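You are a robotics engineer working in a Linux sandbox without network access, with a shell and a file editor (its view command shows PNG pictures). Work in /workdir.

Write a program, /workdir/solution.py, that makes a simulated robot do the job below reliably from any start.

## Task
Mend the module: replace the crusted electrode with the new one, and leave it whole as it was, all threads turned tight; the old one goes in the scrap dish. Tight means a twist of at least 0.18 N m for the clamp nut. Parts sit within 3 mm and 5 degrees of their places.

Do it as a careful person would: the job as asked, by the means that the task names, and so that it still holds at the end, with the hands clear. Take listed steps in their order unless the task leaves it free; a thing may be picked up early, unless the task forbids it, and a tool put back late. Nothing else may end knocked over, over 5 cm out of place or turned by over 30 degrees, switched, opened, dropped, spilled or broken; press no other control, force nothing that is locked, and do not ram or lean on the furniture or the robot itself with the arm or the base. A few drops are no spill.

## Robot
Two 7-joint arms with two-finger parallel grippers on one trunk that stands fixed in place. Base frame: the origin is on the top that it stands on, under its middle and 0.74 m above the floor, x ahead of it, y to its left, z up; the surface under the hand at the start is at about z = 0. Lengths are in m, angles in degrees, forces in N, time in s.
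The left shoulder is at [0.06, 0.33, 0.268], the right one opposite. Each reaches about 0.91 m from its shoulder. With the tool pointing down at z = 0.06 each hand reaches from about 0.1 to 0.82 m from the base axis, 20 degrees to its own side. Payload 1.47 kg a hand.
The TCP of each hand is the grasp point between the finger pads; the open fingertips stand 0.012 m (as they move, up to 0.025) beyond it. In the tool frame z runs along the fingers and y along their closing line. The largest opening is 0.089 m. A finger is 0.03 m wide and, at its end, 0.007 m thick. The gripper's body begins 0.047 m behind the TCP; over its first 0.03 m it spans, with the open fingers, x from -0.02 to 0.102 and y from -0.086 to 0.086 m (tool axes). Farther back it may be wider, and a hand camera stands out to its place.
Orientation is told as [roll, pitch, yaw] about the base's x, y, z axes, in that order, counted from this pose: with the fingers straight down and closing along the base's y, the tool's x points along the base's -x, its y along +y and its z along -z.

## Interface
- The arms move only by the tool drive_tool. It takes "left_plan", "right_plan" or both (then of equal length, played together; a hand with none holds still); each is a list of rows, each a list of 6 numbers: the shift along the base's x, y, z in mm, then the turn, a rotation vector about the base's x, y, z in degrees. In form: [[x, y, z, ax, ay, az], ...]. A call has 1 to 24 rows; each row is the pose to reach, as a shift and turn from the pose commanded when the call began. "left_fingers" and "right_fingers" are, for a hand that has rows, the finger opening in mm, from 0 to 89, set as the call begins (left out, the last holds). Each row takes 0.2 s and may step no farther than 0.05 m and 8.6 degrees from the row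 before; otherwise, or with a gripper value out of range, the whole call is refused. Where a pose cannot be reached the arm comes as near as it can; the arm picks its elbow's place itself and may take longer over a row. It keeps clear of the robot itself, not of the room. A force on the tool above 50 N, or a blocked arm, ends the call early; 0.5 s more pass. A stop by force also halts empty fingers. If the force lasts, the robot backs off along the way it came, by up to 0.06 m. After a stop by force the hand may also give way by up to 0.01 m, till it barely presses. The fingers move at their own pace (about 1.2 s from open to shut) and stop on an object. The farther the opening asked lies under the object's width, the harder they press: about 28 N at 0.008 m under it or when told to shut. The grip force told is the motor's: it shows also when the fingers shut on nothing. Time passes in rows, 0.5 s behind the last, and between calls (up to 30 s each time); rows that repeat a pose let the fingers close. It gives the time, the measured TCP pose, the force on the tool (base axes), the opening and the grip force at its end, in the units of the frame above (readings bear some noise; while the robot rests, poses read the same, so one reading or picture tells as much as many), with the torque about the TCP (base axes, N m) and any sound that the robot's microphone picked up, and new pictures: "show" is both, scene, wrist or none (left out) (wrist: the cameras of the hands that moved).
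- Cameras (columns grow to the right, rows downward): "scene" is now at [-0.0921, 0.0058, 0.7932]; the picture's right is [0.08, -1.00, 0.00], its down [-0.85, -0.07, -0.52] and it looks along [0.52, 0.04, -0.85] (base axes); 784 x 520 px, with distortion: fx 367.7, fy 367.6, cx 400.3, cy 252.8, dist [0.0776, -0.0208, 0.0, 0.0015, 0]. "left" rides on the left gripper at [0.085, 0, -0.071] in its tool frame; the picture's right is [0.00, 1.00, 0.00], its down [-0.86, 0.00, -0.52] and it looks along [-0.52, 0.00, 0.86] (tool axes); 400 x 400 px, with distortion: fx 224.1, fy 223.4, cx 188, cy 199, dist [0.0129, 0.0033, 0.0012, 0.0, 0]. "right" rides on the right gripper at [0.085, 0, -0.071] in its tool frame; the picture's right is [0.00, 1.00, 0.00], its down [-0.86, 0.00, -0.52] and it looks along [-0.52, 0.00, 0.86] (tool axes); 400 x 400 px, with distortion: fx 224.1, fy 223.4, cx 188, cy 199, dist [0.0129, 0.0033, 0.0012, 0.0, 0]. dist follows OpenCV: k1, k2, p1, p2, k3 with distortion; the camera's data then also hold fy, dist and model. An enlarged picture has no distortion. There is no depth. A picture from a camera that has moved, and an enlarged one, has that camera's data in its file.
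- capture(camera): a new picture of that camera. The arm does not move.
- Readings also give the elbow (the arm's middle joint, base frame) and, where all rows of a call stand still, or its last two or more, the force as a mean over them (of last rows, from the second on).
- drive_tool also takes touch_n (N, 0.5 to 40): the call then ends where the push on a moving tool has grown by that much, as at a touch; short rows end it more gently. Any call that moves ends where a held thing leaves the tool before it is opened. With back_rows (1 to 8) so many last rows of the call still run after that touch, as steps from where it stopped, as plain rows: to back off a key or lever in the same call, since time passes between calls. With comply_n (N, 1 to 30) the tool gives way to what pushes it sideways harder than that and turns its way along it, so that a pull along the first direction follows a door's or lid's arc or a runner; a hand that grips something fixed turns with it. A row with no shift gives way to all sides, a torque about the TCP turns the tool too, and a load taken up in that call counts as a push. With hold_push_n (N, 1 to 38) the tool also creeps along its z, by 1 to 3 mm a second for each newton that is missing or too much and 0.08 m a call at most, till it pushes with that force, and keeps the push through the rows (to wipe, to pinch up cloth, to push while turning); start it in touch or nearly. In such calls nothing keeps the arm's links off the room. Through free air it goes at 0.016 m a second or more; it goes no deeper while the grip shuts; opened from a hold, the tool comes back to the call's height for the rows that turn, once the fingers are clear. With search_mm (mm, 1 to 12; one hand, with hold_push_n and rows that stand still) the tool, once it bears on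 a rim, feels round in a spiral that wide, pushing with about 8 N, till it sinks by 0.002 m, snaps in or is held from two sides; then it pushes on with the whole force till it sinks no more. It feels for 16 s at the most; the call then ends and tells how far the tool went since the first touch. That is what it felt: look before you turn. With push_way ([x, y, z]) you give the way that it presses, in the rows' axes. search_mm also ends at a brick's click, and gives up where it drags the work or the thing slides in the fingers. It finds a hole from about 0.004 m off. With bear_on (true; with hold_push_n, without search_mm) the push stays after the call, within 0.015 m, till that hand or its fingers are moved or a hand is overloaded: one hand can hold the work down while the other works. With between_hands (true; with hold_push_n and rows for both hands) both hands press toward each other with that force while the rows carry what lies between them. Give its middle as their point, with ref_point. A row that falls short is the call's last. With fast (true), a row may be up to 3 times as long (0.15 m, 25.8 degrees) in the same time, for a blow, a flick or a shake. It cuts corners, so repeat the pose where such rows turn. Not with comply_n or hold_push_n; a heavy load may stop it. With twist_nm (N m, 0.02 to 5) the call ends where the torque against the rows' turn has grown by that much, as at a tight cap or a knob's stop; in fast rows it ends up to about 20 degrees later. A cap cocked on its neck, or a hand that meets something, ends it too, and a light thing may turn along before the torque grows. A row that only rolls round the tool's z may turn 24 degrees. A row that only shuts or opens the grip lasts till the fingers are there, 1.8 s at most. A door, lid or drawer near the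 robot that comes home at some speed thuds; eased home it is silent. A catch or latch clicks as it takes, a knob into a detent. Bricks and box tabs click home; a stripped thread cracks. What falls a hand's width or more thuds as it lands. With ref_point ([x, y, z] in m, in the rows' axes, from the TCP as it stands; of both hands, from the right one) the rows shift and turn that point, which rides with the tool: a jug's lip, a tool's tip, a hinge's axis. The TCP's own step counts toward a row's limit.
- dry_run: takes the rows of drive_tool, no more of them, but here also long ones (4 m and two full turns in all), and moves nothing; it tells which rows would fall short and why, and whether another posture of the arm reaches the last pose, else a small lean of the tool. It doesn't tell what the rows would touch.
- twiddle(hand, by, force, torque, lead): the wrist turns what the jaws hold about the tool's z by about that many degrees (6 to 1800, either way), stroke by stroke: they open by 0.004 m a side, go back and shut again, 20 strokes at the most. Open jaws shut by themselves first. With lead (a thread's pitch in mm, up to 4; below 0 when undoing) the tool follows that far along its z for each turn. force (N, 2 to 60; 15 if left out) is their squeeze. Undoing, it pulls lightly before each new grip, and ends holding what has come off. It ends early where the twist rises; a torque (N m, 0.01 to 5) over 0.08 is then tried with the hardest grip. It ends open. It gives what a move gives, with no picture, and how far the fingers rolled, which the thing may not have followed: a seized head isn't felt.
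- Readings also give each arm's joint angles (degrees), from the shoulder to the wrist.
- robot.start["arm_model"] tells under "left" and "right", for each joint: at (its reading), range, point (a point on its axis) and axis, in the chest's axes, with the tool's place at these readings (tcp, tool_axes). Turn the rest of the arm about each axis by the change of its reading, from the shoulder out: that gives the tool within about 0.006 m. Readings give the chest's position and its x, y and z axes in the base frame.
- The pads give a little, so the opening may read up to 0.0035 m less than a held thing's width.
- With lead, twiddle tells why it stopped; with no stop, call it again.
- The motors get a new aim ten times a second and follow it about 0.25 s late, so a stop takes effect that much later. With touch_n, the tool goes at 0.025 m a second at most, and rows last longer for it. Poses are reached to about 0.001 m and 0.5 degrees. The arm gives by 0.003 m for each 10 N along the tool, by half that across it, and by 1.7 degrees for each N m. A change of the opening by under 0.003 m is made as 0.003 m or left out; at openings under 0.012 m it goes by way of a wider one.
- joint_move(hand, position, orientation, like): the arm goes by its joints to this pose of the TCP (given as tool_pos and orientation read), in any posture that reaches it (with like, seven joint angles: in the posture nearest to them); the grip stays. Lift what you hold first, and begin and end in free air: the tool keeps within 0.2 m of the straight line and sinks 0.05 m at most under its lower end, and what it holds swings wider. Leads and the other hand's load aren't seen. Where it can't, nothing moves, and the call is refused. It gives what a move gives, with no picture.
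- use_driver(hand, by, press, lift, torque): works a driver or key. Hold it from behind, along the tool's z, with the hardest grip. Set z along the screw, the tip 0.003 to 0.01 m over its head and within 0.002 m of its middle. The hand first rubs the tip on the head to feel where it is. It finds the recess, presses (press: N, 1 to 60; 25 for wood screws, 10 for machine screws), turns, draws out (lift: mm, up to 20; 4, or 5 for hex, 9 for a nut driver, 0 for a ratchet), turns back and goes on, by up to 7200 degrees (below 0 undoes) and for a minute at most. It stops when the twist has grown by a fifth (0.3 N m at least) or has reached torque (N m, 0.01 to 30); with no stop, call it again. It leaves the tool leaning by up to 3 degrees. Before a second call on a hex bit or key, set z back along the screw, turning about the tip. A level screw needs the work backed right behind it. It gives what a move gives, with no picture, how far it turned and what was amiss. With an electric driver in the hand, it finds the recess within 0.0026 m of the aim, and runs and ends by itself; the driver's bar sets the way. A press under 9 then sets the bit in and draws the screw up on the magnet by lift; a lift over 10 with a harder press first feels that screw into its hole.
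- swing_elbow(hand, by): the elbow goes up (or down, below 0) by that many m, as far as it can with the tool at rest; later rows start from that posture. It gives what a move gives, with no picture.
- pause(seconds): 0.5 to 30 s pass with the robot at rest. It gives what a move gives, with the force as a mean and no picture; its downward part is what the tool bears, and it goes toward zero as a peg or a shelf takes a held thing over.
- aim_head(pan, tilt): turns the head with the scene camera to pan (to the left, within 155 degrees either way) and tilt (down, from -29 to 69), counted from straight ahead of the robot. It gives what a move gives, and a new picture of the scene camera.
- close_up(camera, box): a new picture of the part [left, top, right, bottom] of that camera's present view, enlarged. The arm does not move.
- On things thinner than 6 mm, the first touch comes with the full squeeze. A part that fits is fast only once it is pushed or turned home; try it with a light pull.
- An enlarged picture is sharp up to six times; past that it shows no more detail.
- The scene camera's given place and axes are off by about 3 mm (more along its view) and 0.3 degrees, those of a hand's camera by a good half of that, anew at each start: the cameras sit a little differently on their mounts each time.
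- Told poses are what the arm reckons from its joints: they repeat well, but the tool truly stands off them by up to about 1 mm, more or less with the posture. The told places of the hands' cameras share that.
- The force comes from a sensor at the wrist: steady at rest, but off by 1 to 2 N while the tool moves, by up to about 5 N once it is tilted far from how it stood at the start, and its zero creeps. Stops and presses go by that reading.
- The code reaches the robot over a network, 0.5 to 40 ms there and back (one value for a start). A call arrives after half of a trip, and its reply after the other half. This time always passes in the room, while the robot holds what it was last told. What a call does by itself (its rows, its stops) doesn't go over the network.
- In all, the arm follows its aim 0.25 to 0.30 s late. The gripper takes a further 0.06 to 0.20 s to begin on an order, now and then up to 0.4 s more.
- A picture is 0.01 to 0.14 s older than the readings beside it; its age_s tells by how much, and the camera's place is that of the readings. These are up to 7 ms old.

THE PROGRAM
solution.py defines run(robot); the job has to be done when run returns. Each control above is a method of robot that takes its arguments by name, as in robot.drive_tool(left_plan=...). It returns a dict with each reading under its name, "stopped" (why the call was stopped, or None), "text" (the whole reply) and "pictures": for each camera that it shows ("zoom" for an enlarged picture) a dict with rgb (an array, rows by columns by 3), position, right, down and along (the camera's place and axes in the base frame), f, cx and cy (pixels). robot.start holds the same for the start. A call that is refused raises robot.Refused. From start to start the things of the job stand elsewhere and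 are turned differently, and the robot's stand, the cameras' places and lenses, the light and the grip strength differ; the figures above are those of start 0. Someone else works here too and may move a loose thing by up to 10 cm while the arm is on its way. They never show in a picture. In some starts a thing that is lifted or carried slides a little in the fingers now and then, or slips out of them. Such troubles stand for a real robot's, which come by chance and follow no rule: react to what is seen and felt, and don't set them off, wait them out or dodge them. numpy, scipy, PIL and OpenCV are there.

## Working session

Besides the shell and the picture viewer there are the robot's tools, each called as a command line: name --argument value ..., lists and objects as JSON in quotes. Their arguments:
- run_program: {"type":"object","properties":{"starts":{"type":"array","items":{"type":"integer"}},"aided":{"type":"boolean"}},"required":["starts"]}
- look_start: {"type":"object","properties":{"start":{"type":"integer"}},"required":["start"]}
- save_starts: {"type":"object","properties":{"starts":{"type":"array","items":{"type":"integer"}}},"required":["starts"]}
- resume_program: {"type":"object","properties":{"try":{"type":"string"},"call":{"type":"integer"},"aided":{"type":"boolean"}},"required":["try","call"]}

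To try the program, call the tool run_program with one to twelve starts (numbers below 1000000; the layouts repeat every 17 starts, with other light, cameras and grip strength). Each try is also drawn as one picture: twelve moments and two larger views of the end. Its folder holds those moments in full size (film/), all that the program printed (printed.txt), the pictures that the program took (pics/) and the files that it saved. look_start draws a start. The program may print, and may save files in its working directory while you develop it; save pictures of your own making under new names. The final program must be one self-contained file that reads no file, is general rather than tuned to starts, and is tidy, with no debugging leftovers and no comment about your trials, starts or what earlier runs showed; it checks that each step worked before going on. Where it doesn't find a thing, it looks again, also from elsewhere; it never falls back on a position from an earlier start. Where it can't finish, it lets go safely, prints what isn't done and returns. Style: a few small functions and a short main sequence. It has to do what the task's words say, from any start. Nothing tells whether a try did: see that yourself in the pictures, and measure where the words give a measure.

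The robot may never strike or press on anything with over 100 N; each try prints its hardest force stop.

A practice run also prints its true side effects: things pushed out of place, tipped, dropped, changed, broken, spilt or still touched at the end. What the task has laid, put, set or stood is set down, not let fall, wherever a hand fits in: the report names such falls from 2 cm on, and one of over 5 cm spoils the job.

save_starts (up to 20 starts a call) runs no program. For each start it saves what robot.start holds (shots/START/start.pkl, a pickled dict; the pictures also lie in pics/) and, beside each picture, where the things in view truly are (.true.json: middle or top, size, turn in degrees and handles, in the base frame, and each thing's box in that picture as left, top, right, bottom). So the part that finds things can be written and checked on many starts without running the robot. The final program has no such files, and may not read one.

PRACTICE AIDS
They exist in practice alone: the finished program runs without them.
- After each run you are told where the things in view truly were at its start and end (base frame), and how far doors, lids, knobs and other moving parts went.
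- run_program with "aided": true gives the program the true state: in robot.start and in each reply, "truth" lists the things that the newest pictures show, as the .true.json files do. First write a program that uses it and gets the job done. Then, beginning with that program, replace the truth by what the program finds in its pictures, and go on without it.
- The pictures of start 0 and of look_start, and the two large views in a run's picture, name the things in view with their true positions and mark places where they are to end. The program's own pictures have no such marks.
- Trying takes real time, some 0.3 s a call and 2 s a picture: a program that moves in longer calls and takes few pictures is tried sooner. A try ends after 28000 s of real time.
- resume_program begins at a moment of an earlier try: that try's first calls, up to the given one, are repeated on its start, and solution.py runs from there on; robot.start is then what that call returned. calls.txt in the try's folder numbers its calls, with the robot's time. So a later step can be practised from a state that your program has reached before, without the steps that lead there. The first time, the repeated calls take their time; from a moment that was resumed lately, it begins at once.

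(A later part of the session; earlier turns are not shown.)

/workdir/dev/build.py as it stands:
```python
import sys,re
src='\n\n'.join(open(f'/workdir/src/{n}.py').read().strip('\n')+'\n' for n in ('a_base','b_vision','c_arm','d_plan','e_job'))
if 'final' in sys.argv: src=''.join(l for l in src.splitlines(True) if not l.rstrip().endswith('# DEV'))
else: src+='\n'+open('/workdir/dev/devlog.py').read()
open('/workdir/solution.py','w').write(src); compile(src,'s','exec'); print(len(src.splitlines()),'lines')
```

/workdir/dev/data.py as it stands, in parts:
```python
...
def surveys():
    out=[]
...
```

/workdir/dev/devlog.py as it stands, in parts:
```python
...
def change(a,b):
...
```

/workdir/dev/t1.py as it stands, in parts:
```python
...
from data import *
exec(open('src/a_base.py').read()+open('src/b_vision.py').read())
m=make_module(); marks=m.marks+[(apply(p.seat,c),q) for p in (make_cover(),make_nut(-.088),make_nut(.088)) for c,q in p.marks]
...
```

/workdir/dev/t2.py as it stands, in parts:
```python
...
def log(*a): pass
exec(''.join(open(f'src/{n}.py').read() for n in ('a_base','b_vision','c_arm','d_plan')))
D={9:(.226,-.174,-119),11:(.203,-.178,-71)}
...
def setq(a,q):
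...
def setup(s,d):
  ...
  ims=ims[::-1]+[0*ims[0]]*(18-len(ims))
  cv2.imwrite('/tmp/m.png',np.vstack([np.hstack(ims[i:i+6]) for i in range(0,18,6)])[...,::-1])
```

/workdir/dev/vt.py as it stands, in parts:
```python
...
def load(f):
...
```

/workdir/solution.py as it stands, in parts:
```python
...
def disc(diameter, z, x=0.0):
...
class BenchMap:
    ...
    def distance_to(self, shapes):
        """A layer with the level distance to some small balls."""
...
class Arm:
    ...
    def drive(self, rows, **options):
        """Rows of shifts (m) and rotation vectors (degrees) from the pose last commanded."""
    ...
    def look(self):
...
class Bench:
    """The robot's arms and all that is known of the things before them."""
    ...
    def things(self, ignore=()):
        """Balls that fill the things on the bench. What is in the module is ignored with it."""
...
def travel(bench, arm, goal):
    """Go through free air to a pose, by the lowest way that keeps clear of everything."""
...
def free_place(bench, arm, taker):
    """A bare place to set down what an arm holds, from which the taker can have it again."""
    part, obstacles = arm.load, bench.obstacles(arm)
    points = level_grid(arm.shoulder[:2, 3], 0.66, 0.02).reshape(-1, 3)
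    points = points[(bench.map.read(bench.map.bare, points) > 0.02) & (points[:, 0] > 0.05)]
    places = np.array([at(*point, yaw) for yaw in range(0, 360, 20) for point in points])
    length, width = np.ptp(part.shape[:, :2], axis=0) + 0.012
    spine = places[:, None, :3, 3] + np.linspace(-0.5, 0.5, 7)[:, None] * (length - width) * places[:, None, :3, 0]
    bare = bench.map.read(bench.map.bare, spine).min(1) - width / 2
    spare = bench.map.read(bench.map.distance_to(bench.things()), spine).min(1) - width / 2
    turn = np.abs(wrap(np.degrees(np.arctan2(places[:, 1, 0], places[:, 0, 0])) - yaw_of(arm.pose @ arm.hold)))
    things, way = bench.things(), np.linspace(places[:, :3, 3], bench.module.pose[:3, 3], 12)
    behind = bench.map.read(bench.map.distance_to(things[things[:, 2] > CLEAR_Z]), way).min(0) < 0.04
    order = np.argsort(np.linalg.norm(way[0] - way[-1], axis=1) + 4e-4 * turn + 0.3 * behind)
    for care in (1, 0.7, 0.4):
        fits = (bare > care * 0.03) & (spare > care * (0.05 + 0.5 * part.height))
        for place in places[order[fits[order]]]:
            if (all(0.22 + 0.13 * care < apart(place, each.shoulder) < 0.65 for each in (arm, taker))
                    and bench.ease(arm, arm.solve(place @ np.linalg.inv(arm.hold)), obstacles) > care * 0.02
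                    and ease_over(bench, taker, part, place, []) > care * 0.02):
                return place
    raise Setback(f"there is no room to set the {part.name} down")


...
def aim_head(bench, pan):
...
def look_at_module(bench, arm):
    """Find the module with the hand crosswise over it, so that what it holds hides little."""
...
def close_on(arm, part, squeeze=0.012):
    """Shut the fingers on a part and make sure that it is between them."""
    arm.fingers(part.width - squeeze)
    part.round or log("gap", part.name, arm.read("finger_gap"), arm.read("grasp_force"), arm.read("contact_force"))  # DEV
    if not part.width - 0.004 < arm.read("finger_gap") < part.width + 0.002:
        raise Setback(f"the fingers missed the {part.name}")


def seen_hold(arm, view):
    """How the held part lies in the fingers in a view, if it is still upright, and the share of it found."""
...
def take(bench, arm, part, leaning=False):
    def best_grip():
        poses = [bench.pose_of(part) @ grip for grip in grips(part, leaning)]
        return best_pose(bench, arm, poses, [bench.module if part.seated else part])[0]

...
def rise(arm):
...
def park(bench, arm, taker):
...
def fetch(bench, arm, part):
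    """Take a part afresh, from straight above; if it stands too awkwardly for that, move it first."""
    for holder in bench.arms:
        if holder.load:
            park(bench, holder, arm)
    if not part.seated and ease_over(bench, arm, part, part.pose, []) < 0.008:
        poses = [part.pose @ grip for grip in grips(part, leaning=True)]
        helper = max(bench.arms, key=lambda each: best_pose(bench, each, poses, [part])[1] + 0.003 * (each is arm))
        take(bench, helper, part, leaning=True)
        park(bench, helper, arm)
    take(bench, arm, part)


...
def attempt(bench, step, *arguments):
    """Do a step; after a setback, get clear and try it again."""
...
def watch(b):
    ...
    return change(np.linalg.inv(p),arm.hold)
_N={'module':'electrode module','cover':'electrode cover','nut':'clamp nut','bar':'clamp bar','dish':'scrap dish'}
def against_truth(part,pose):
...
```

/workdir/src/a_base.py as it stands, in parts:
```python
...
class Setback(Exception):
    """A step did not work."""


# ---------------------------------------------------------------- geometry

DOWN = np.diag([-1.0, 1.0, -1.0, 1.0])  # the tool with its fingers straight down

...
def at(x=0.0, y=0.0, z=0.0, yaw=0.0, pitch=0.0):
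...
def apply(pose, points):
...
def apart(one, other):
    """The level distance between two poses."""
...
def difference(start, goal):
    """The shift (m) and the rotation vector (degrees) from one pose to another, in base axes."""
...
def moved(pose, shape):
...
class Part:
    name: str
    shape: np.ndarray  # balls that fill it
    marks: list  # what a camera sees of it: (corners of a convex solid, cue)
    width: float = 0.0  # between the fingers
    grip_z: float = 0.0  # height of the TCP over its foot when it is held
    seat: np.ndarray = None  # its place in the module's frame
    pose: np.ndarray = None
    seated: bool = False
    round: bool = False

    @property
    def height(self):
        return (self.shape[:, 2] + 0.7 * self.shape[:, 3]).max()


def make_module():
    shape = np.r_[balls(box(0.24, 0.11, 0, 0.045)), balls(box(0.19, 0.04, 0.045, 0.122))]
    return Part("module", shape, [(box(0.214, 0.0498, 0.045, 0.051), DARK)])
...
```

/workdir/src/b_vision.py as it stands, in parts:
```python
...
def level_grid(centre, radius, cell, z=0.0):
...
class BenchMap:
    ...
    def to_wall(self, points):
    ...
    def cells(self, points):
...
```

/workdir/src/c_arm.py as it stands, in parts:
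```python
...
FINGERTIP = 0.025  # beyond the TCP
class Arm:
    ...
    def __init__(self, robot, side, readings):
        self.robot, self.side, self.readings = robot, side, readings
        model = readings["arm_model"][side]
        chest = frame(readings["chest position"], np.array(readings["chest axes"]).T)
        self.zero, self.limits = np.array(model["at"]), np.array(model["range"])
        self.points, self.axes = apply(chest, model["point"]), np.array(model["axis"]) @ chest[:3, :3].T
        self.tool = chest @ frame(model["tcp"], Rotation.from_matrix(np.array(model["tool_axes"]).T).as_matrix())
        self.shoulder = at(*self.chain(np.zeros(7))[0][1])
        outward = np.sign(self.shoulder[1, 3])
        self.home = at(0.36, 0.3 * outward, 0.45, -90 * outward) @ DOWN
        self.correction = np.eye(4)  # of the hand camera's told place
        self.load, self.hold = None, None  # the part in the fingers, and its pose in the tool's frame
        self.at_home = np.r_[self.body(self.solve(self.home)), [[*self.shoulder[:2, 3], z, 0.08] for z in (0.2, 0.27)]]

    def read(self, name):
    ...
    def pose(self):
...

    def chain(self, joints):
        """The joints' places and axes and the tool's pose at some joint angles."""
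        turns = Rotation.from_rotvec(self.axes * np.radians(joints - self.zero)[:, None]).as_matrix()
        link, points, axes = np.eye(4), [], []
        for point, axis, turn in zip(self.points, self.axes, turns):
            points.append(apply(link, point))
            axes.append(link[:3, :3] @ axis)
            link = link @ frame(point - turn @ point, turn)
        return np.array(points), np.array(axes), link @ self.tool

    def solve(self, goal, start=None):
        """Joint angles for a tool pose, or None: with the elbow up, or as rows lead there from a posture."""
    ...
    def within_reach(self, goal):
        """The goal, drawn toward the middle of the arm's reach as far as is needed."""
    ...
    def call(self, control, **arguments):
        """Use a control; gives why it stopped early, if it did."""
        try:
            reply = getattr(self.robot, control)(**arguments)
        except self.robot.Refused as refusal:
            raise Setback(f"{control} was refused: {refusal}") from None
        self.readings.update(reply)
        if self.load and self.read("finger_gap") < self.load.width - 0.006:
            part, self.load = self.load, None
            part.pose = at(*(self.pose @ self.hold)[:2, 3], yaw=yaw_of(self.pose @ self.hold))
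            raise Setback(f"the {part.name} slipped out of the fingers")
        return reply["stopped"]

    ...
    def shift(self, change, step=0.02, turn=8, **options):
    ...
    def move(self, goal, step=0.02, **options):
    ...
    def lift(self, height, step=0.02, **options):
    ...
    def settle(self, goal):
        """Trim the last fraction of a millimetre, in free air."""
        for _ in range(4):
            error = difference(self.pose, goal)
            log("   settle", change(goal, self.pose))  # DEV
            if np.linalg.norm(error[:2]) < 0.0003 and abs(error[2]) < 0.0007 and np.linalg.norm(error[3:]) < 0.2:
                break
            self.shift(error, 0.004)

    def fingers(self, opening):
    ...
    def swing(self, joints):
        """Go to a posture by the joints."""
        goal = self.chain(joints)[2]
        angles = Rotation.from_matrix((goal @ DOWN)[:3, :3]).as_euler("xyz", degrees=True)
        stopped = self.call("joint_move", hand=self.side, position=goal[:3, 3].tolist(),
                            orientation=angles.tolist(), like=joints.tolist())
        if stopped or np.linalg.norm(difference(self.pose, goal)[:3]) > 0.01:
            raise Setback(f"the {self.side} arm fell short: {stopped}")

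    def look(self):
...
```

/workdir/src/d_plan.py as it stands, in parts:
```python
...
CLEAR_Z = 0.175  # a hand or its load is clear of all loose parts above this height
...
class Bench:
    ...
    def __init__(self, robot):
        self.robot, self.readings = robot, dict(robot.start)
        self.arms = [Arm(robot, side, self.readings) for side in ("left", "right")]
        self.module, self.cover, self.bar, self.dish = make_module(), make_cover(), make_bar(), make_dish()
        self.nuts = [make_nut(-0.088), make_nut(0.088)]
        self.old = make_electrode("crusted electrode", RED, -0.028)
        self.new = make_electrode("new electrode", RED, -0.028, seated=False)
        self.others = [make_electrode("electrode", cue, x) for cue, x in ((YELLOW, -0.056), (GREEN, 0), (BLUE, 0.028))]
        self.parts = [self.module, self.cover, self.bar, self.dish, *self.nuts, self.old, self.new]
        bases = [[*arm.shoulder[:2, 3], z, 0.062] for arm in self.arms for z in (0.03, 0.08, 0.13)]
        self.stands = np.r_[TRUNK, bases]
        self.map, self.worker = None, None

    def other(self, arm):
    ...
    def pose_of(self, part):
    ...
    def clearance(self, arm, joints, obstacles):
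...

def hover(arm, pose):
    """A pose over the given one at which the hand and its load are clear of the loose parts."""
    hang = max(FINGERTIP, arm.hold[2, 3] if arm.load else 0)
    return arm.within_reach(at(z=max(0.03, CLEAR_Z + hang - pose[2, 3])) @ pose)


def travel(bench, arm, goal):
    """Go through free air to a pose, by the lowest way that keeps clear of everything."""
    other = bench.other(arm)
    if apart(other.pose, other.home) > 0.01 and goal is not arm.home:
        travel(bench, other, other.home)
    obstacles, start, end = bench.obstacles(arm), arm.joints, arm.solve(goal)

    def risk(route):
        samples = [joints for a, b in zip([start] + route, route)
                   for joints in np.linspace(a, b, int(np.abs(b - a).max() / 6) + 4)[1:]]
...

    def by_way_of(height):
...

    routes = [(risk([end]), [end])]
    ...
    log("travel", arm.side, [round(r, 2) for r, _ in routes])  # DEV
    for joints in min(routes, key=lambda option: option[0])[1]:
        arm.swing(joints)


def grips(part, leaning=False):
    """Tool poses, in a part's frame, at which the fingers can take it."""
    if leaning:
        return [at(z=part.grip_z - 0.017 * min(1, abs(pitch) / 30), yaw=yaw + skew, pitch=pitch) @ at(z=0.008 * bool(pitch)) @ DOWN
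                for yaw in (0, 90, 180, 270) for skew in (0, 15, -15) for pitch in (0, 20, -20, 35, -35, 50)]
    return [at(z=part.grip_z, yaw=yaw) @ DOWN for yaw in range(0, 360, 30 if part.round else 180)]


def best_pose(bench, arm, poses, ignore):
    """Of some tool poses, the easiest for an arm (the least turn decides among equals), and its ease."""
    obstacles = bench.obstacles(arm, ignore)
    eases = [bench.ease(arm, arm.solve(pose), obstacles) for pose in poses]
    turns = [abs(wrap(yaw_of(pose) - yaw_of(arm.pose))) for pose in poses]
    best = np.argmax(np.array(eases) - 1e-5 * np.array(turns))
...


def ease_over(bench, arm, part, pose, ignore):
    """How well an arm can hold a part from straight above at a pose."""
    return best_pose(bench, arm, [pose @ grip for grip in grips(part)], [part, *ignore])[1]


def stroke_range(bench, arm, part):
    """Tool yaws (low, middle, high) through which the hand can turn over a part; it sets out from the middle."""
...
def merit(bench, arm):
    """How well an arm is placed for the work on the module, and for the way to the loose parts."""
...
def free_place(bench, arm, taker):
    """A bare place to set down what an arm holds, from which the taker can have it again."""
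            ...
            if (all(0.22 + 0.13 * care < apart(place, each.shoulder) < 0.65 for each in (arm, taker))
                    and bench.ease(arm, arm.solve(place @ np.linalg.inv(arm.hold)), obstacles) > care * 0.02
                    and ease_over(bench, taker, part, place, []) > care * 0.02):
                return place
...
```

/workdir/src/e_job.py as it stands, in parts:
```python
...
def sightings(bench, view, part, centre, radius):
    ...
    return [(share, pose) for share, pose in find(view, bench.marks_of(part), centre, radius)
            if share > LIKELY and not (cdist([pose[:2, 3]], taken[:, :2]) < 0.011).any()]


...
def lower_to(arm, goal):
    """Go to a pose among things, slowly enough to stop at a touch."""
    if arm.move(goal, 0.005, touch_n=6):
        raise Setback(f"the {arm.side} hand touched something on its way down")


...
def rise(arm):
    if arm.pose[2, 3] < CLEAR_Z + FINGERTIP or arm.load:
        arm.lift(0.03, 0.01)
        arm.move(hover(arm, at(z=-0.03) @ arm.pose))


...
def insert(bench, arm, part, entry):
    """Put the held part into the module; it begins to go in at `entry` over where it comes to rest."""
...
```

View /workdir/runs/019_start4/film.png

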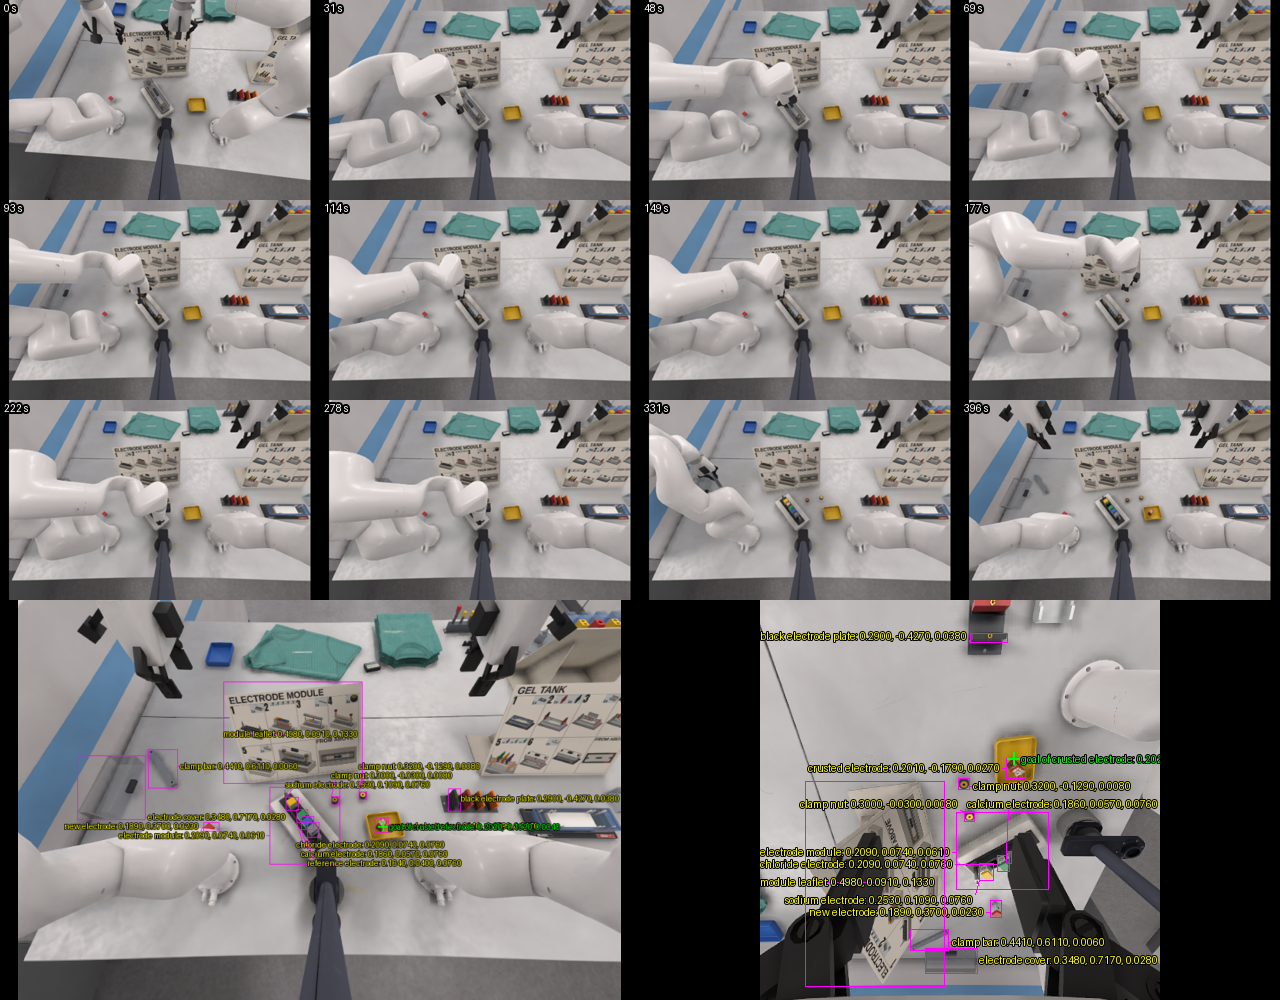

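```bash
cd /workdir && cp -r src /tmp/src_v1 && python3 - <<'E'
import re
def sub(f,a,b,n=1):
    s=open(f).read(); assert s.count(a)>=1,(f,a); open(f,'w').write(s.replace(a,b) if n==0 else s.replace(a,b,n))
C='src/c_arm.py'; D='src/d_plan.py'; J='src/e_job.py'
sub(C,'''        self.at_home =''','''        self.mishaps = []  # tool poses that it failed to reach
        self.at_home =''')
sub(C,'''    def chain(self''','''    @property
    def hang(self):
        """How far the fingertips, or what they hold, reach under the TCP."""
        return max(FINGERTIP, self.pose[2, 3] - apply(self.pose @ self.hold, self.load.shape[:, :3])[:, 2].min() + 0.006
                   if self.load else 0)

    def chain(self''')
sub(C,'''        for _ in range(4):
            error = difference(self.pose, goal)
            log("   settle", change(goal, self.pose))  # DEV
            if np.linalg.norm(error[:2]) < 0.0003 and abs(error[2]) < 0.0007 and np.linalg.norm(error[3:]) < 0.2:
                break
            self.shift(error, 0.004)
''','''        for _ in range(3):
            error = difference(self.pose, goal)
            log("   settle", change(goal, self.pose))  # DEV
            if np.linalg.norm(error[:2]) < 0.0004 and abs(error[2]) < 0.0008 and np.linalg.norm(error[3:]) < 0.4:
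                break
            self.shift(0.6 * error)
''')
sub(C,'''        """Go to a posture by the joints."""
        goal = self.chain(joints)[2]
        angles = Rotation.from_matrix((goal @ DOWN)[:3, :3]).as_euler("xyz", degrees=True)
        stopped = self.call("joint_move", hand=self.side, position=goal[:3, 3].tolist(),
                            orientation=angles.tolist(), like=joints.tolist())
        if stopped or np.linalg.norm(difference(self.pose, goal)[:3]) > 0.01:
            raise Setback(f"the {self.side} arm fell short: {stopped}")
''','''        """Go to a posture by the joints; with a load in short, gentle stages."""
        path = [self.chain(between)[2][:3, 3] for between in np.linspace(self.joints, joints, 6)]
        stages = int(np.linalg.norm(np.diff(path, axis=0), axis=1).sum() / (0.12 if self.load else 0.45)) + 1
        for stage in np.linspace(self.joints, joints, stages + 1)[1:]:
            goal = self.chain(stage)[2]
            angles = Rotation.from_matrix((goal @ DOWN)[:3, :3]).as_euler("xyz", degrees=True)
            stopped = self.call("joint_move", hand=self.side, position=goal[:3, 3].tolist(),
                                orientation=angles.tolist(), like=stage.tolist())
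            if stopped or np.linalg.norm(difference(self.pose, goal)[:3]) > 0.01:
                raise Blocked(f"the {self.side} arm fell short: {stopped}")
''')
sub(C,'raise Setback(f"{control} was refused','raise Blocked(f"{control} was refused')
sub('src/a_base.py','''    """A step did not work."""
''','''    """A step did not work."""


class Blocked(Setback):
    """An arm did not get where it was sent."""
''')
sub(D,'''def hover(arm, pose):
    """A pose over the given one at which the hand and its load are clear of the loose parts."""
    hang = max(FINGERTIP, arm.hold[2, 3] if arm.load else 0)
    return arm.within_reach(at(z=max(0.03, CLEAR_Z + hang - pose[2, 3])) @ pose)
''','''def hover(arm, pose, hang=0.0):
    """A pose over the given one at which the hand and its load are clear of the loose parts."""
    return arm.within_reach(at(z=max(0, CLEAR_Z + max(hang, arm.hang) - pose[2, 3])) @ pose)
''')
sub(D,'''    for joints in min(routes, key=lambda option: option[0])[1]:
        arm.swing(joints)
''','''    try:
        for joints in min(routes, key=lambda option: option[0])[1]:
            arm.swing(joints)
    except Blocked:
        arm.mishaps.append(goal)
        raise
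''')
sub(D,'''        return [at(z=part.grip_z - 0.017 * min(1, abs(pitch) / 30), yaw=yaw + skew, pitch=pitch) @ at(z=0.008 * bool(pitch)) @ DOWN
                for yaw in (0, 90, 180, 270) for skew in (0, 15, -15) for pitch in (0, 20, -20, 35, -35, 50)]
''','''        return [at(z=part.grip_z - FINGERTIP, yaw=yaw + skew) @ at(-part.sink * lean, z=0.015 * abs(lean), pitch=pitch)
                @ at(z=FINGERTIP) @ DOWN for yaw in (0, 90, 180, 270) for skew in (0, 15, -15)
                for pitch in (0, 20, -20, 33, -33, 45, -45) for lean in [np.sin(np.radians(pitch))]]
''')
sub('src/a_base.py','''    round: bool = False
''','''    round: bool = False
    sink: float = 0.0
''')
sub(D,'''def best_pose(bench, arm, poses, ignore):
    """Of some tool poses, the easiest for an arm (the least turn decides among equals), and its ease."""
    obstacles = bench.obstacles(arm, ignore)
    eases = [bench.ease(arm, arm.solve(pose), obstacles) for pose in poses]
''','''def ease_at(bench, arm, pose, obstacles, hang=0.0):
    """How well an arm can come down to a tool pose; less where it has failed before."""
    ease = bench.ease(arm, arm.solve(pose), obstacles)
    if ease > -0.02:
        above = hover(arm, pose, hang)
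        ease = min(ease, *(bench.ease(arm, arm.solve(at(*share * (pose - above)[:3, 3]) @ above), obstacles) for share in (0, 0.5)))
    return ease - 0.012 * sum(apart(pose, failed) < 0.06 and np.linalg.norm(difference(pose, failed)[3:]) < 25
                              for failed in arm.mishaps)


def best_pose(bench, arm, poses, ignore, hang=0.0):
    """Of some tool poses, the easiest for an arm (the least turn decides among equals), and its ease."""
    obstacles = bench.obstacles(arm, ignore)
    eases = [ease_at(bench, arm, pose, obstacles, hang) for pose in poses]
''')
sub(D,'[part, *ignore])[1]','[part, *ignore], part.grip_z)[1]')
sub(D,'bench.ease(arm, arm.solve(place @ np.linalg.inv(arm.hold)), obstacles) > care * 0.02','ease_at(bench, arm, place @ np.linalg.inv(arm.hold), obstacles) > care * 0.025')
sub(D,'ease_over(bench, taker, part, place, []) > care * 0.02','ease_over(bench, taker, part, place, []) > care * 0.025')
sub(D,'z, 0.062] for arm','z, 0.068] for arm')
sub(J,'''    if arm.pose[2, 3] < CLEAR_Z + FINGERTIP or arm.load:
        arm.lift(0.03, 0.01)
        arm.move(hover(arm, at(z=-0.03) @ arm.pose))
''','''    """Draw the hand up, straight at first, until it is clear of the loose parts."""
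    if arm.pose[2, 3] < CLEAR_Z + arm.hang - 0.005:
        arm.lift(0.025, 0.008)
        arm.move(hover(arm, arm.pose), 0.015)
''')
sub(J,'''        raise Setback(f"the {arm.side} hand touched something on its way down")
''','''        arm.mishaps.append(goal)
        raise Setback(f"the {arm.side} hand touched something on its way down")
''')
sub(J,'if arm.move(goal, 0.005, touch_n=6):','if arm.move(goal, 0.005, touch_n=6) or np.linalg.norm((arm.pose - goal)[:3, 3]) > 0.004:')
sub(J,'taken[:, :2]) < 0.011','taken[:, :2]) < 0.014')
E
cat > dev/t8.py <<'E'
"""offline: whole sequence on all layouts"""
from t6 import *
S={s%17:(s,d) for s,d in surveys()}
def hold(b,a,p,T):
    setq(a,a.solve(T)); p.pose=b.pose_of(p); p.seated=False; a.load,a.hold=p,np.linalg.inv(T)@p.pose; H=hover(a,T); setq(a,a.solve(H)); return apart(H,T)
def put(b,a,t):
    p=a.load; src=p.pose; p.pose=free_place(b,a,t); a.load=None; return ' %s %.2f'%(p.name[:3],apart(src,p.pose))
ims=[]
for L in map(int,sys.argv[1:]) if sys.argv[1:] else range(17):
    t0=time.time(); b=setup(*S[L]); m=b.map
    me=[merit(b,a) for a in b.arms]; w=b.worker=b.arms[np.argmax(me)]
    line=f'{L:2d} {w.side:5s} merit {me[0]:.3f} {me[1]:.3f} str {[int(np.ptp(stroke_range(b,w,n))) for n in b.nuts]}'
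    try:
        for p in (b.cover,*b.nuts,b.bar):
            T,e=best_pose(b,w,[b.pose_of(p)@g for g in grips(p)],[b.module],p.grip_z); sh=hold(b,w,p,T); line+=put(b,w,w)+('(%.3f)'%e if e<.02 else '')+(' SHIFT%.3f'%sh if sh>1e-4 else '')
        line+=f' | new {ease_over(b,w,b.new,b.new.pose,[]):.3f} dish {[round(float(ease_over(b,a,b.new,b.dish.pose,[b.dish])),3) for a in (w,b.other(w))]}'
        if ease_over(b,w,b.new,b.new.pose,[])<0.008:
            R=[best_pose(b,a,[b.new.pose@g for g in grips(b.new,True)],[b.new],b.new.grip_z) for a in b.arms]
            for a,(T,e) in zip(b.arms,R): line+=f' {a.side} {e:.3f}/{np.degrees(np.arccos(-T[2,2])):.0f}'
            i=int(np.argmax([e+.003*(a is w) for a,(T,e) in zip(b.arms,R)])); hold(b,b.arms[i],b.new,R[i][0]); line+=put(b,b.arms[i],w)
    except Setback as x: line+=' !! '+str(x)
    print(line,'%.0fs'%(time.time()-t0),flush=True)
    im=np.clip(m.rgb*150,0,255); im[m.bench]=im[m.bench]*.7+[0,60,0]; G=level_grid(m.CENTRE,m.RADIUS,m.CELL); wl=m.to_wall(G.reshape(-1,3)).reshape(G.shape[:2])<0; im[wl]=im[wl]*.6+[100,0,0]; im[~m.seen]*=.5; im=im.astype(np.uint8).copy()
    for p in b.parts: im[m.cells(moved(b.pose_of(p),p.shape))]=(255,0,255) if p in (b.cover,b.bar,*b.nuts,b.new) else (255,255,0)
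    im=np.ascontiguousarray(im[::-1,::-1][40:320,20:340]); cv2.putText(im,f'{L} {w.side}',(5,20),0,.6,(0,255,255),2); ims.append(im)
ims=ims+[0*ims[0]]*(-len(ims)%6)
cv2.imwrite('/tmp/m.png',np.vstack([np.hstack(ims[i:i+6]) for i in range(0,len(ims),6)])[...,::-1])
E
nproc; python3 dev/t8.py
```

```text
2
 0 left  merit 0.041 0.037 str [260, 260] cov 0.21 nut 0.22 nut 0.13 bar 0.35 | new 0.019 dish [0.03, 0.03] 2s
 1 right merit -0.996 0.041 str [260, 260] cov 0.43 nut 0.22 nut 0.51 bar 0.51 | new 0.023 dish [0.03, 0.03] 2s
 2 left  merit 0.037 -0.996 str [260, 260] cov 0.25 nut 0.14 nut 0.29 bar 0.28 | new 0.015 dish [0.021, 0.03] 2s
 3 right merit 0.029 0.037 str [260, 260] cov 0.60 nut 0.19 nut 0.14 bar 0.41 | new -1.000 dish [0.03, 0.03] left 0.030/20 right 0.030/45 new 0.33 3s
 4 left  merit 0.035 0.031 str [260, 210] cov 0.43 nut 0.18 nut 0.23 bar 0.58 | new -1.000 dish [0.025, -1.0] left 0.029/45 right 0.023/45 new 0.46 3s
 5 left  merit 0.041 -0.996 str [260, 260] cov 0.27 nut 0.14 nut 0.35 bar 0.33 | new 0.011 dish [0.013, 0.03] 2s
 6 left  merit 0.041 -0.041 str [260, 260] cov 0.29 nut 0.30 nut 0.31 bar 0.36 | new 0.030 dish [0.03, -0.022] 2s
 7 left  merit 0.041 0.037 str [260, 260] cov 0.23 nut 0.24 nut 0.38 bar 0.15 | new 0.011 dish [0.023, 0.03] 2s
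 8 left  merit 0.041 0.024 str [260, 260] cov 0.33 nut 0.18 nut 0.31 bar 0.40 | new 0.029 dish [0.03, -0.024] 2s
 9 left  merit 0.037 -0.005 str [260, 260] cov 0.30 nut 0.29 nut 0.16 bar 0.43 | new -1.000 dish [0.03, 0.008] left 0.019/33 right -0.006/45 new 0.39 3s
10 right merit 0.020 0.033 str [260, 260] cov 0.59 nut 0.18 nut 0.25 bar 0.73 | new -1.000 dish [-1.0, 0.03] left 0.021/45 right 0.028/45 new 0.75 3s
11 left  merit 0.037 0.033 str [260, 260] cov 0.32 nut 0.19 nut 0.50 bar 0.52 | new -1.000 dish [0.03, -1.0] left 0.030/33 right 0.023/20 new 0.44 3s
12 right merit -0.034 0.032 str [260, 249] cov 0.25 nut 0.20 nut 0.41(0.011) bar 0.38 | new 0.030 dish [0.009, -0.038] 2s
13 left  merit 0.037 0.037 str [260, 260] cov 0.21 nut 0.30 nut 0.24 bar 0.33 | new -1.000 dish [0.028, 0.03] left 0.030/33 right -1.000/0 new 0.64 3s
14 left  merit 0.037 -0.996 str [260, 260] cov 0.17 nut 0.18 nut 0.21 bar 0.21 | new -1.000 dish [0.03, 0.03] left -1.000/0 right 0.030/45 new 0.27 3s
15 left  merit 0.041 -1.000 str [260, 260] cov 0.28 nut 0.28 nut 0.36 bar 0.34 | new 0.030 dish [0.03, -0.079] 2s
16 left  merit 0.041 0.033 str [260, 260] cov 0.56 nut 0.14 nut 0.31 bar 0.30 | new 0.013 dish [0.03, -1.0] 2s
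```

View /tmp/m.png

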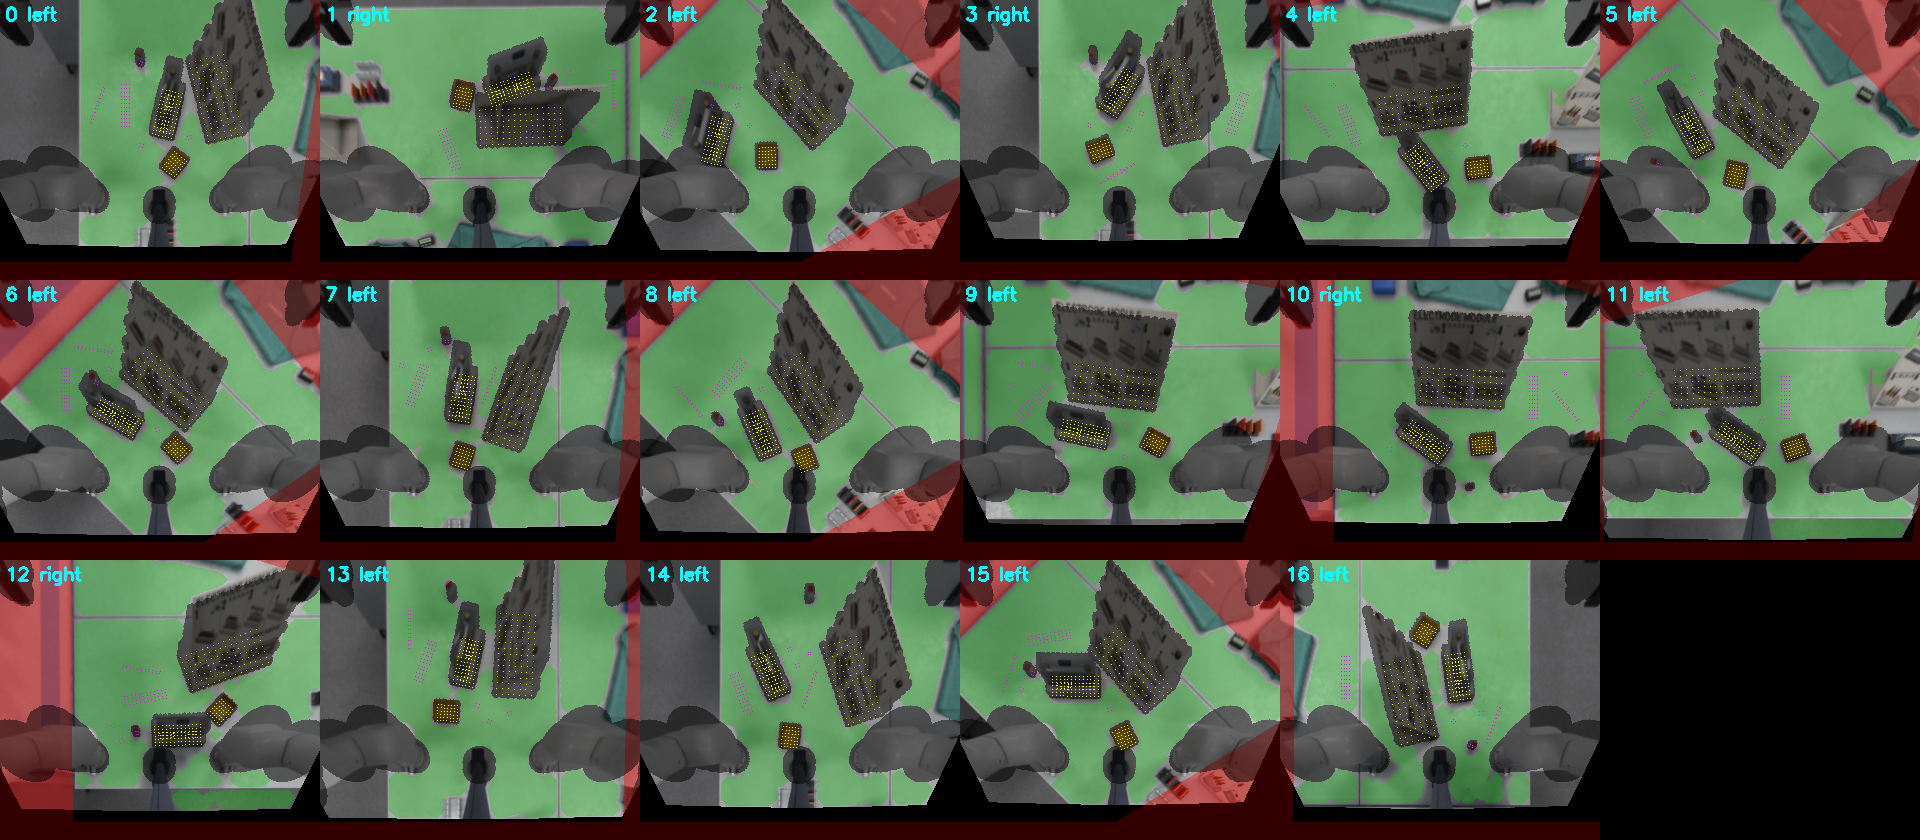

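```bash
cd /workdir && cat > dev/ed.py <<'E'
A,B,C,D,J=(f'/workdir/src/{n}.py' for n in ('a_base','b_vision','c_arm','d_plan','e_job'))
def sub(f,a,b):
    s=open(f).read(); assert s.count(a)==1,(f,s.count(a),a); open(f,'w').write(s.replace(a,b))
def between(f,a,b,new):
    s=open(f).read(); i=s.index(a); j=s.index(b,i+1) if b else len(s); open(f,'w').write(s[:i]+new+s[j:])
E
python3 - <<'E'
import sys; sys.path.insert(0,'dev')
from ed import *
between(D,'def ease_at','def best_pose','''def ease_at(bench, arm, pose, obstacles, hang=0.0):
    """How well an arm can come down to a tool pose; less where it has failed before."""
    joints = arm.solve(pose)
    ease = bench.ease(arm, joints, obstacles)
    if ease > -0.02:
        above = arm.solve(hover(arm, pose, hang))
        ease = min(ease, *(bench.clearance(arm, between, obstacles) for between in (above, (above + joints) / 2)))
    return ease - 0.012 * sum(apart(pose, failed) < 0.06 and np.linalg.norm(difference(pose, failed)[3:]) < 25
                              for failed in arm.mishaps)


''')
between(D,'    order = np.argsort(','    raise Setback(f"there is no room','''    cost = np.linalg.norm(way[0] - way[-1], axis=1) + 4e-4 * turn + 0.3 * behind
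    order = np.argsort(cost)
    for care, limit in ((1, 0.33), (0.7, 0.45), (0.7, np.inf), (0.4, np.inf)):
        fits = (cost < limit) & (bare > care * 0.03) & (spare > care * (0.05 + 0.5 * part.height))
        for place in places[order[fits[order]]]:
            if (all(0.22 + 0.1 * care < apart(place, each.shoulder) < 0.65 for each in (arm, taker))
                    and ease_at(bench, arm, place @ np.linalg.inv(arm.hold), obstacles) > care * 0.028
                    and ease_over(bench, taker, part, place, []) > care * 0.028):
                return place
''')
E
python3 dev/t8.py
```

```text
 0 left  merit 0.041 0.037 str [260, 260] cov 0.21 nut 0.22 nut 0.13 bar 0.28 | new 0.025 dish [0.03, 0.03] 2s
 1 right merit -0.996 0.041 str [260, 260] cov 0.39 nut 0.22 nut 0.49 bar 0.46 | new 0.023 dish [0.03, 0.03] 2s
 2 left  merit 0.037 -0.996 str [260, 260] cov 0.25 nut 0.13 nut 0.29 bar 0.28 | new 0.015 dish [0.021, 0.03] 2s
 3 right merit 0.030 0.037 str [260, 260] cov 0.26 nut 0.30 nut 0.18 bar 0.43 | new -1.000 dish [0.03, 0.03] left 0.030/20 right 0.030/45 new 0.51 4s
 4 left  merit 0.035 0.031 str [260, 210] cov 0.39 nut 0.18 nut 0.23 bar 0.35 | new -1.000 dish [0.024, -1.0] left 0.007/20 right -0.001/33 new 0.39 3s
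 5 left  merit 0.041 -0.996 str [260, 260] cov 0.27 nut 0.14 nut 0.35 bar 0.32 | new 0.011 dish [0.013, 0.03] 2s
 6 left  merit 0.041 -0.041 str [260, 260] cov 0.29 nut 0.30 nut 0.32 bar 0.33 | new 0.030 dish [0.03, -0.022] 2s
 7 left  merit 0.041 0.037 str [260, 260] cov 0.24 nut 0.16 nut 0.37 bar 0.36 | new 0.030 dish [0.023, 0.03] 2s
 8 left  merit 0.041 0.024 str [260, 260] cov 0.30 nut 0.21 nut 0.31 bar 0.37 | new 0.014 dish [0.03, -0.024] 2s
 9 left  merit 0.037 -0.005 str [260, 260] cov 0.30 nut 0.29 nut 0.16 bar 0.41 | new -1.000 dish [0.03, 0.008] left 0.019/33 right -0.006/45 new 0.38 3s
10 right merit 0.020 0.033 str [260, 260] cov 0.50 nut 0.18 nut 0.27 bar 0.28 | new -1.000 dish [-1.0, 0.03] left 0.019/45 right 0.022/45 new 0.50 7s
11 left  merit 0.037 0.033 str [260, 260] cov 0.27 nut 0.29 nut 0.35 bar 0.35 | new -1.000 dish [0.03, -1.0] left 0.030/33 right 0.023/20 new 0.14 3s
12 right merit -0.034 0.032 str [260, 249] cov 0.25 nut 0.21 nut 0.16(0.011) bar 0.36 | new 0.030 dish [0.009, -0.038] 2s
13 left  merit 0.037 0.037 str [260, 260] cov 0.21 nut 0.30 nut 0.24 bar 0.33 | new -1.000 dish [0.028, 0.03] left 0.030/33 right -1.000/0 new 0.52 3s
14 left  merit 0.037 -0.996 str [260, 260] cov 0.17 nut 0.18 nut 0.21 bar 0.21 | new -1.000 dish [0.03, 0.03] left -1.000/0 right 0.030/33 new 0.27 2s
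15 left  merit 0.041 -1.000 str [260, 260] cov 0.28 nut 0.27 nut 0.30 bar 0.31 | new 0.030 dish [0.03, -0.079] 2s
16 left  merit 0.037 0.033 str [260, 260] cov 0.24 nut 0.63 nut 0.43 bar 0.54 | new 0.005 dish [0.03, -1.0] left 0.010/20 right 0.019/45 new 0.31 3s
```

```bash
cd /workdir && python3 - <<'E'
import sys; sys.path.insert(0,'dev')
from ed import *
between(D,'    spare = bench.map','    turn = np.abs','''    things, way = bench.things(), np.linspace(places[:, :3, 3], bench.module.pose[:3, 3], 12)
    elbow_room = apply(bench.pose_of(bench.new), disc(1.7 * part.height, 0))
    spare = bench.map.read(bench.map.distance_to(np.r_[things[:, :3], elbow_room]), spine).min(1) - width / 2
''')
sub(D,'''    things, way = bench.things(), np.linspace(places[:, :3, 3], bench.module.pose[:3, 3], 12)
    behind''','    behind')
sub(J,'''    return best_pose(bench, arm, poses, [bench.module if part.seated else part])[0]''','''    return best_pose(bench, arm, poses, [bench.module if part.seated else part], part.grip_z)[0]''')
sub(J,'best_pose(bench, each, poses, [part])[1]','best_pose(bench, each, poses, [part], part.grip_z)[1]')
E
python3 dev/t8.py 4 8 16 10 11 9
cat > dev/x1.py <<'E'

def wiggle(arm, radius, sway, push=4):
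    t = np.arange(1, 25) / 24
    r = radius * np.sin(np.pi * t)
    rows = np.zeros((24, 6)); rows[:, 0], rows[:, 1] = r * np.cos(6 * np.pi * t), r * np.sin(6 * np.pi * t)
    rows[:, 5] = sway * np.sin(4 * np.pi * t)
    return arm.drive(rows, hold_push_n=push)

def truth_of(bench, arm):
    arm.look(); T = bench.readings.get('truth') or []
    T = T['things'] if isinstance(T, dict) else T
    return {t['name']: t for t in T if 'centre' in t}

def run(robot):
    bench = Bench(robot); watch(bench)
    attempt(bench, survey); attempt(bench, calibrate)
    arm, part = bench.worker, bench.cover
    rng = np.random.default_rng(int(1e6 * abs(bench.module.pose[0, 3])))
    try:
        attempt(bench, lambda b: take(b, arm, part))
        attempt(bench, park, arm, arm)
        attempt(bench, lambda b: take(b, arm, part))
        for k in range(12):
            kind = 'ABC'[k % 3]
            hold, share = seen_hold(arm, look_at_module(bench, arm))
            if np.linalg.norm((hold - arm.hold)[:3, 3]) > 0.0012:
                log('SETBACK', 'slid'); park(bench, arm, arm); take(bench, arm, part); look_at_module(bench, arm)
            e = rng.uniform(-1, 1, 3) * [0.001, 0.001, 0.6]
            goal, _ = best_pose(bench, arm, [bench.module.pose @ at(e[0], e[1], yaw=e[2]) @ part.seat @ np.linalg.inv(arm.hold)], [bench.module])
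            travel(bench, arm, hover(arm, goal))
            arm.move(at(z=0.1) @ goal)
            arm.move(at(z=0.014) @ goal, 0.005, touch_n=6)
            t0 = bench.readings['time']; zs = []
            def z():
                zs.append(round(1000 * (arm.pose[2, 3] - goal[2, 3]), 1)); return zs[-1] < 2.7
            if kind == 'C':
                tilted = goal @ at(z=0.121) @ at(0.0012, pitch=0) @ at(pitch=-1.5) @ at(z=-0.121)
                arm.move(tilted @ at(z=-0.014))
                arm.move(tilted @ at(z=-0.003), 0.002, touch_n=3); z()
                for r in (0.0015,):
                    t = np.arange(1, 13) / 12; rows = np.zeros((12, 6)); rows[:, :3] = np.outer(r * np.sin(2 * np.pi * t), goal[:3, 1])
                    arm.drive(rows, hold_push_n=4); z()
                d = difference(tilted, goal); d[2] = 0
                arm.shift(d, 0.0005, 0.2, hold_push_n=4)
                for r in (0.0012, 0.002):
                    if z(): break
                    wiggle(arm, r, 400 * r)
                z()
            else:
                arm.move(at(z=-0.003) @ goal, 0.002, touch_n=3)
                if kind == 'A':
                    if not z(): arm.drive(np.zeros((3, 6)), hold_push_n=5, search_mm=3)
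                    if not z(): arm.drive(np.outer(np.sin(np.arange(1, 25) * np.pi / 6), [0, 0, 0, 0, 0, 1.2]), hold_push_n=6)
                else:
                    for r in (0.0012, 0.002, 0.0028):
                        if z(): break
                        wiggle(arm, r, 400 * r)
                z()
            log('TRIAL', kind, zs[-1] < 2.7, np.round(e * [1000, 1000, 1], 1), zs, '%.0fs' % (bench.readings['time'] - t0), change(goal, arm.pose), arm.read('contact_force'))
            rise(arm)
        log('END')
    except Setback as s:
        log('SETBACK', s)
    if not arm.load:
        robot.aim_head(pan=0, tilt=62); travel(bench, arm, hover(arm, at(z=.1) @ arm.pose)); log(truth_of(bench, arm).get('electrode cover'))
E
python3 dev/build.py && cat dev/x1.py >> solution.py
```

```text
 4 left  merit 0.035 0.031 str [260, 210] cov 0.45 nut 0.18 nut 0.23 bar 0.35 | new -1.000 dish [0.024, -1.0] left 0.030/33 right 0.023/45 new 0.39 3s
 8 left  merit 0.041 0.024 str [260, 260] cov 0.32 nut 0.21 nut 0.37 bar 0.34 | new 0.029 dish [0.03, -0.024] 2s
16 left  merit 0.037 0.033 str [260, 260] cov 0.56 nut 0.14 nut 0.31 bar 0.30 | new 0.005 dish [0.03, -1.0] left 0.030/33 right 0.030/33 new 0.83 2s
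10 right merit 0.020 0.033 str [260, 260] cov 0.50 nut 0.18 nut 0.27 bar 0.28 | new -1.000 dish [-1.0, 0.03] left 0.019/45 right 0.022/45 new 0.50 7s
11 left  merit 0.037 0.033 str [260, 260] cov 0.27 nut 0.29 nut 0.35 bar 0.35 | new -1.000 dish [0.03, -1.0] left 0.030/33 right 0.023/20 new 0.14 3s
 9 left  merit 0.037 -0.005 str [260, 260] cov 0.30 nut 0.29 nut 0.16 bar 0.41 | new -1.000 dish [0.03, 0.008] left 0.019/33 right -0.006/45 new 0.38 3s
1173 lines
```

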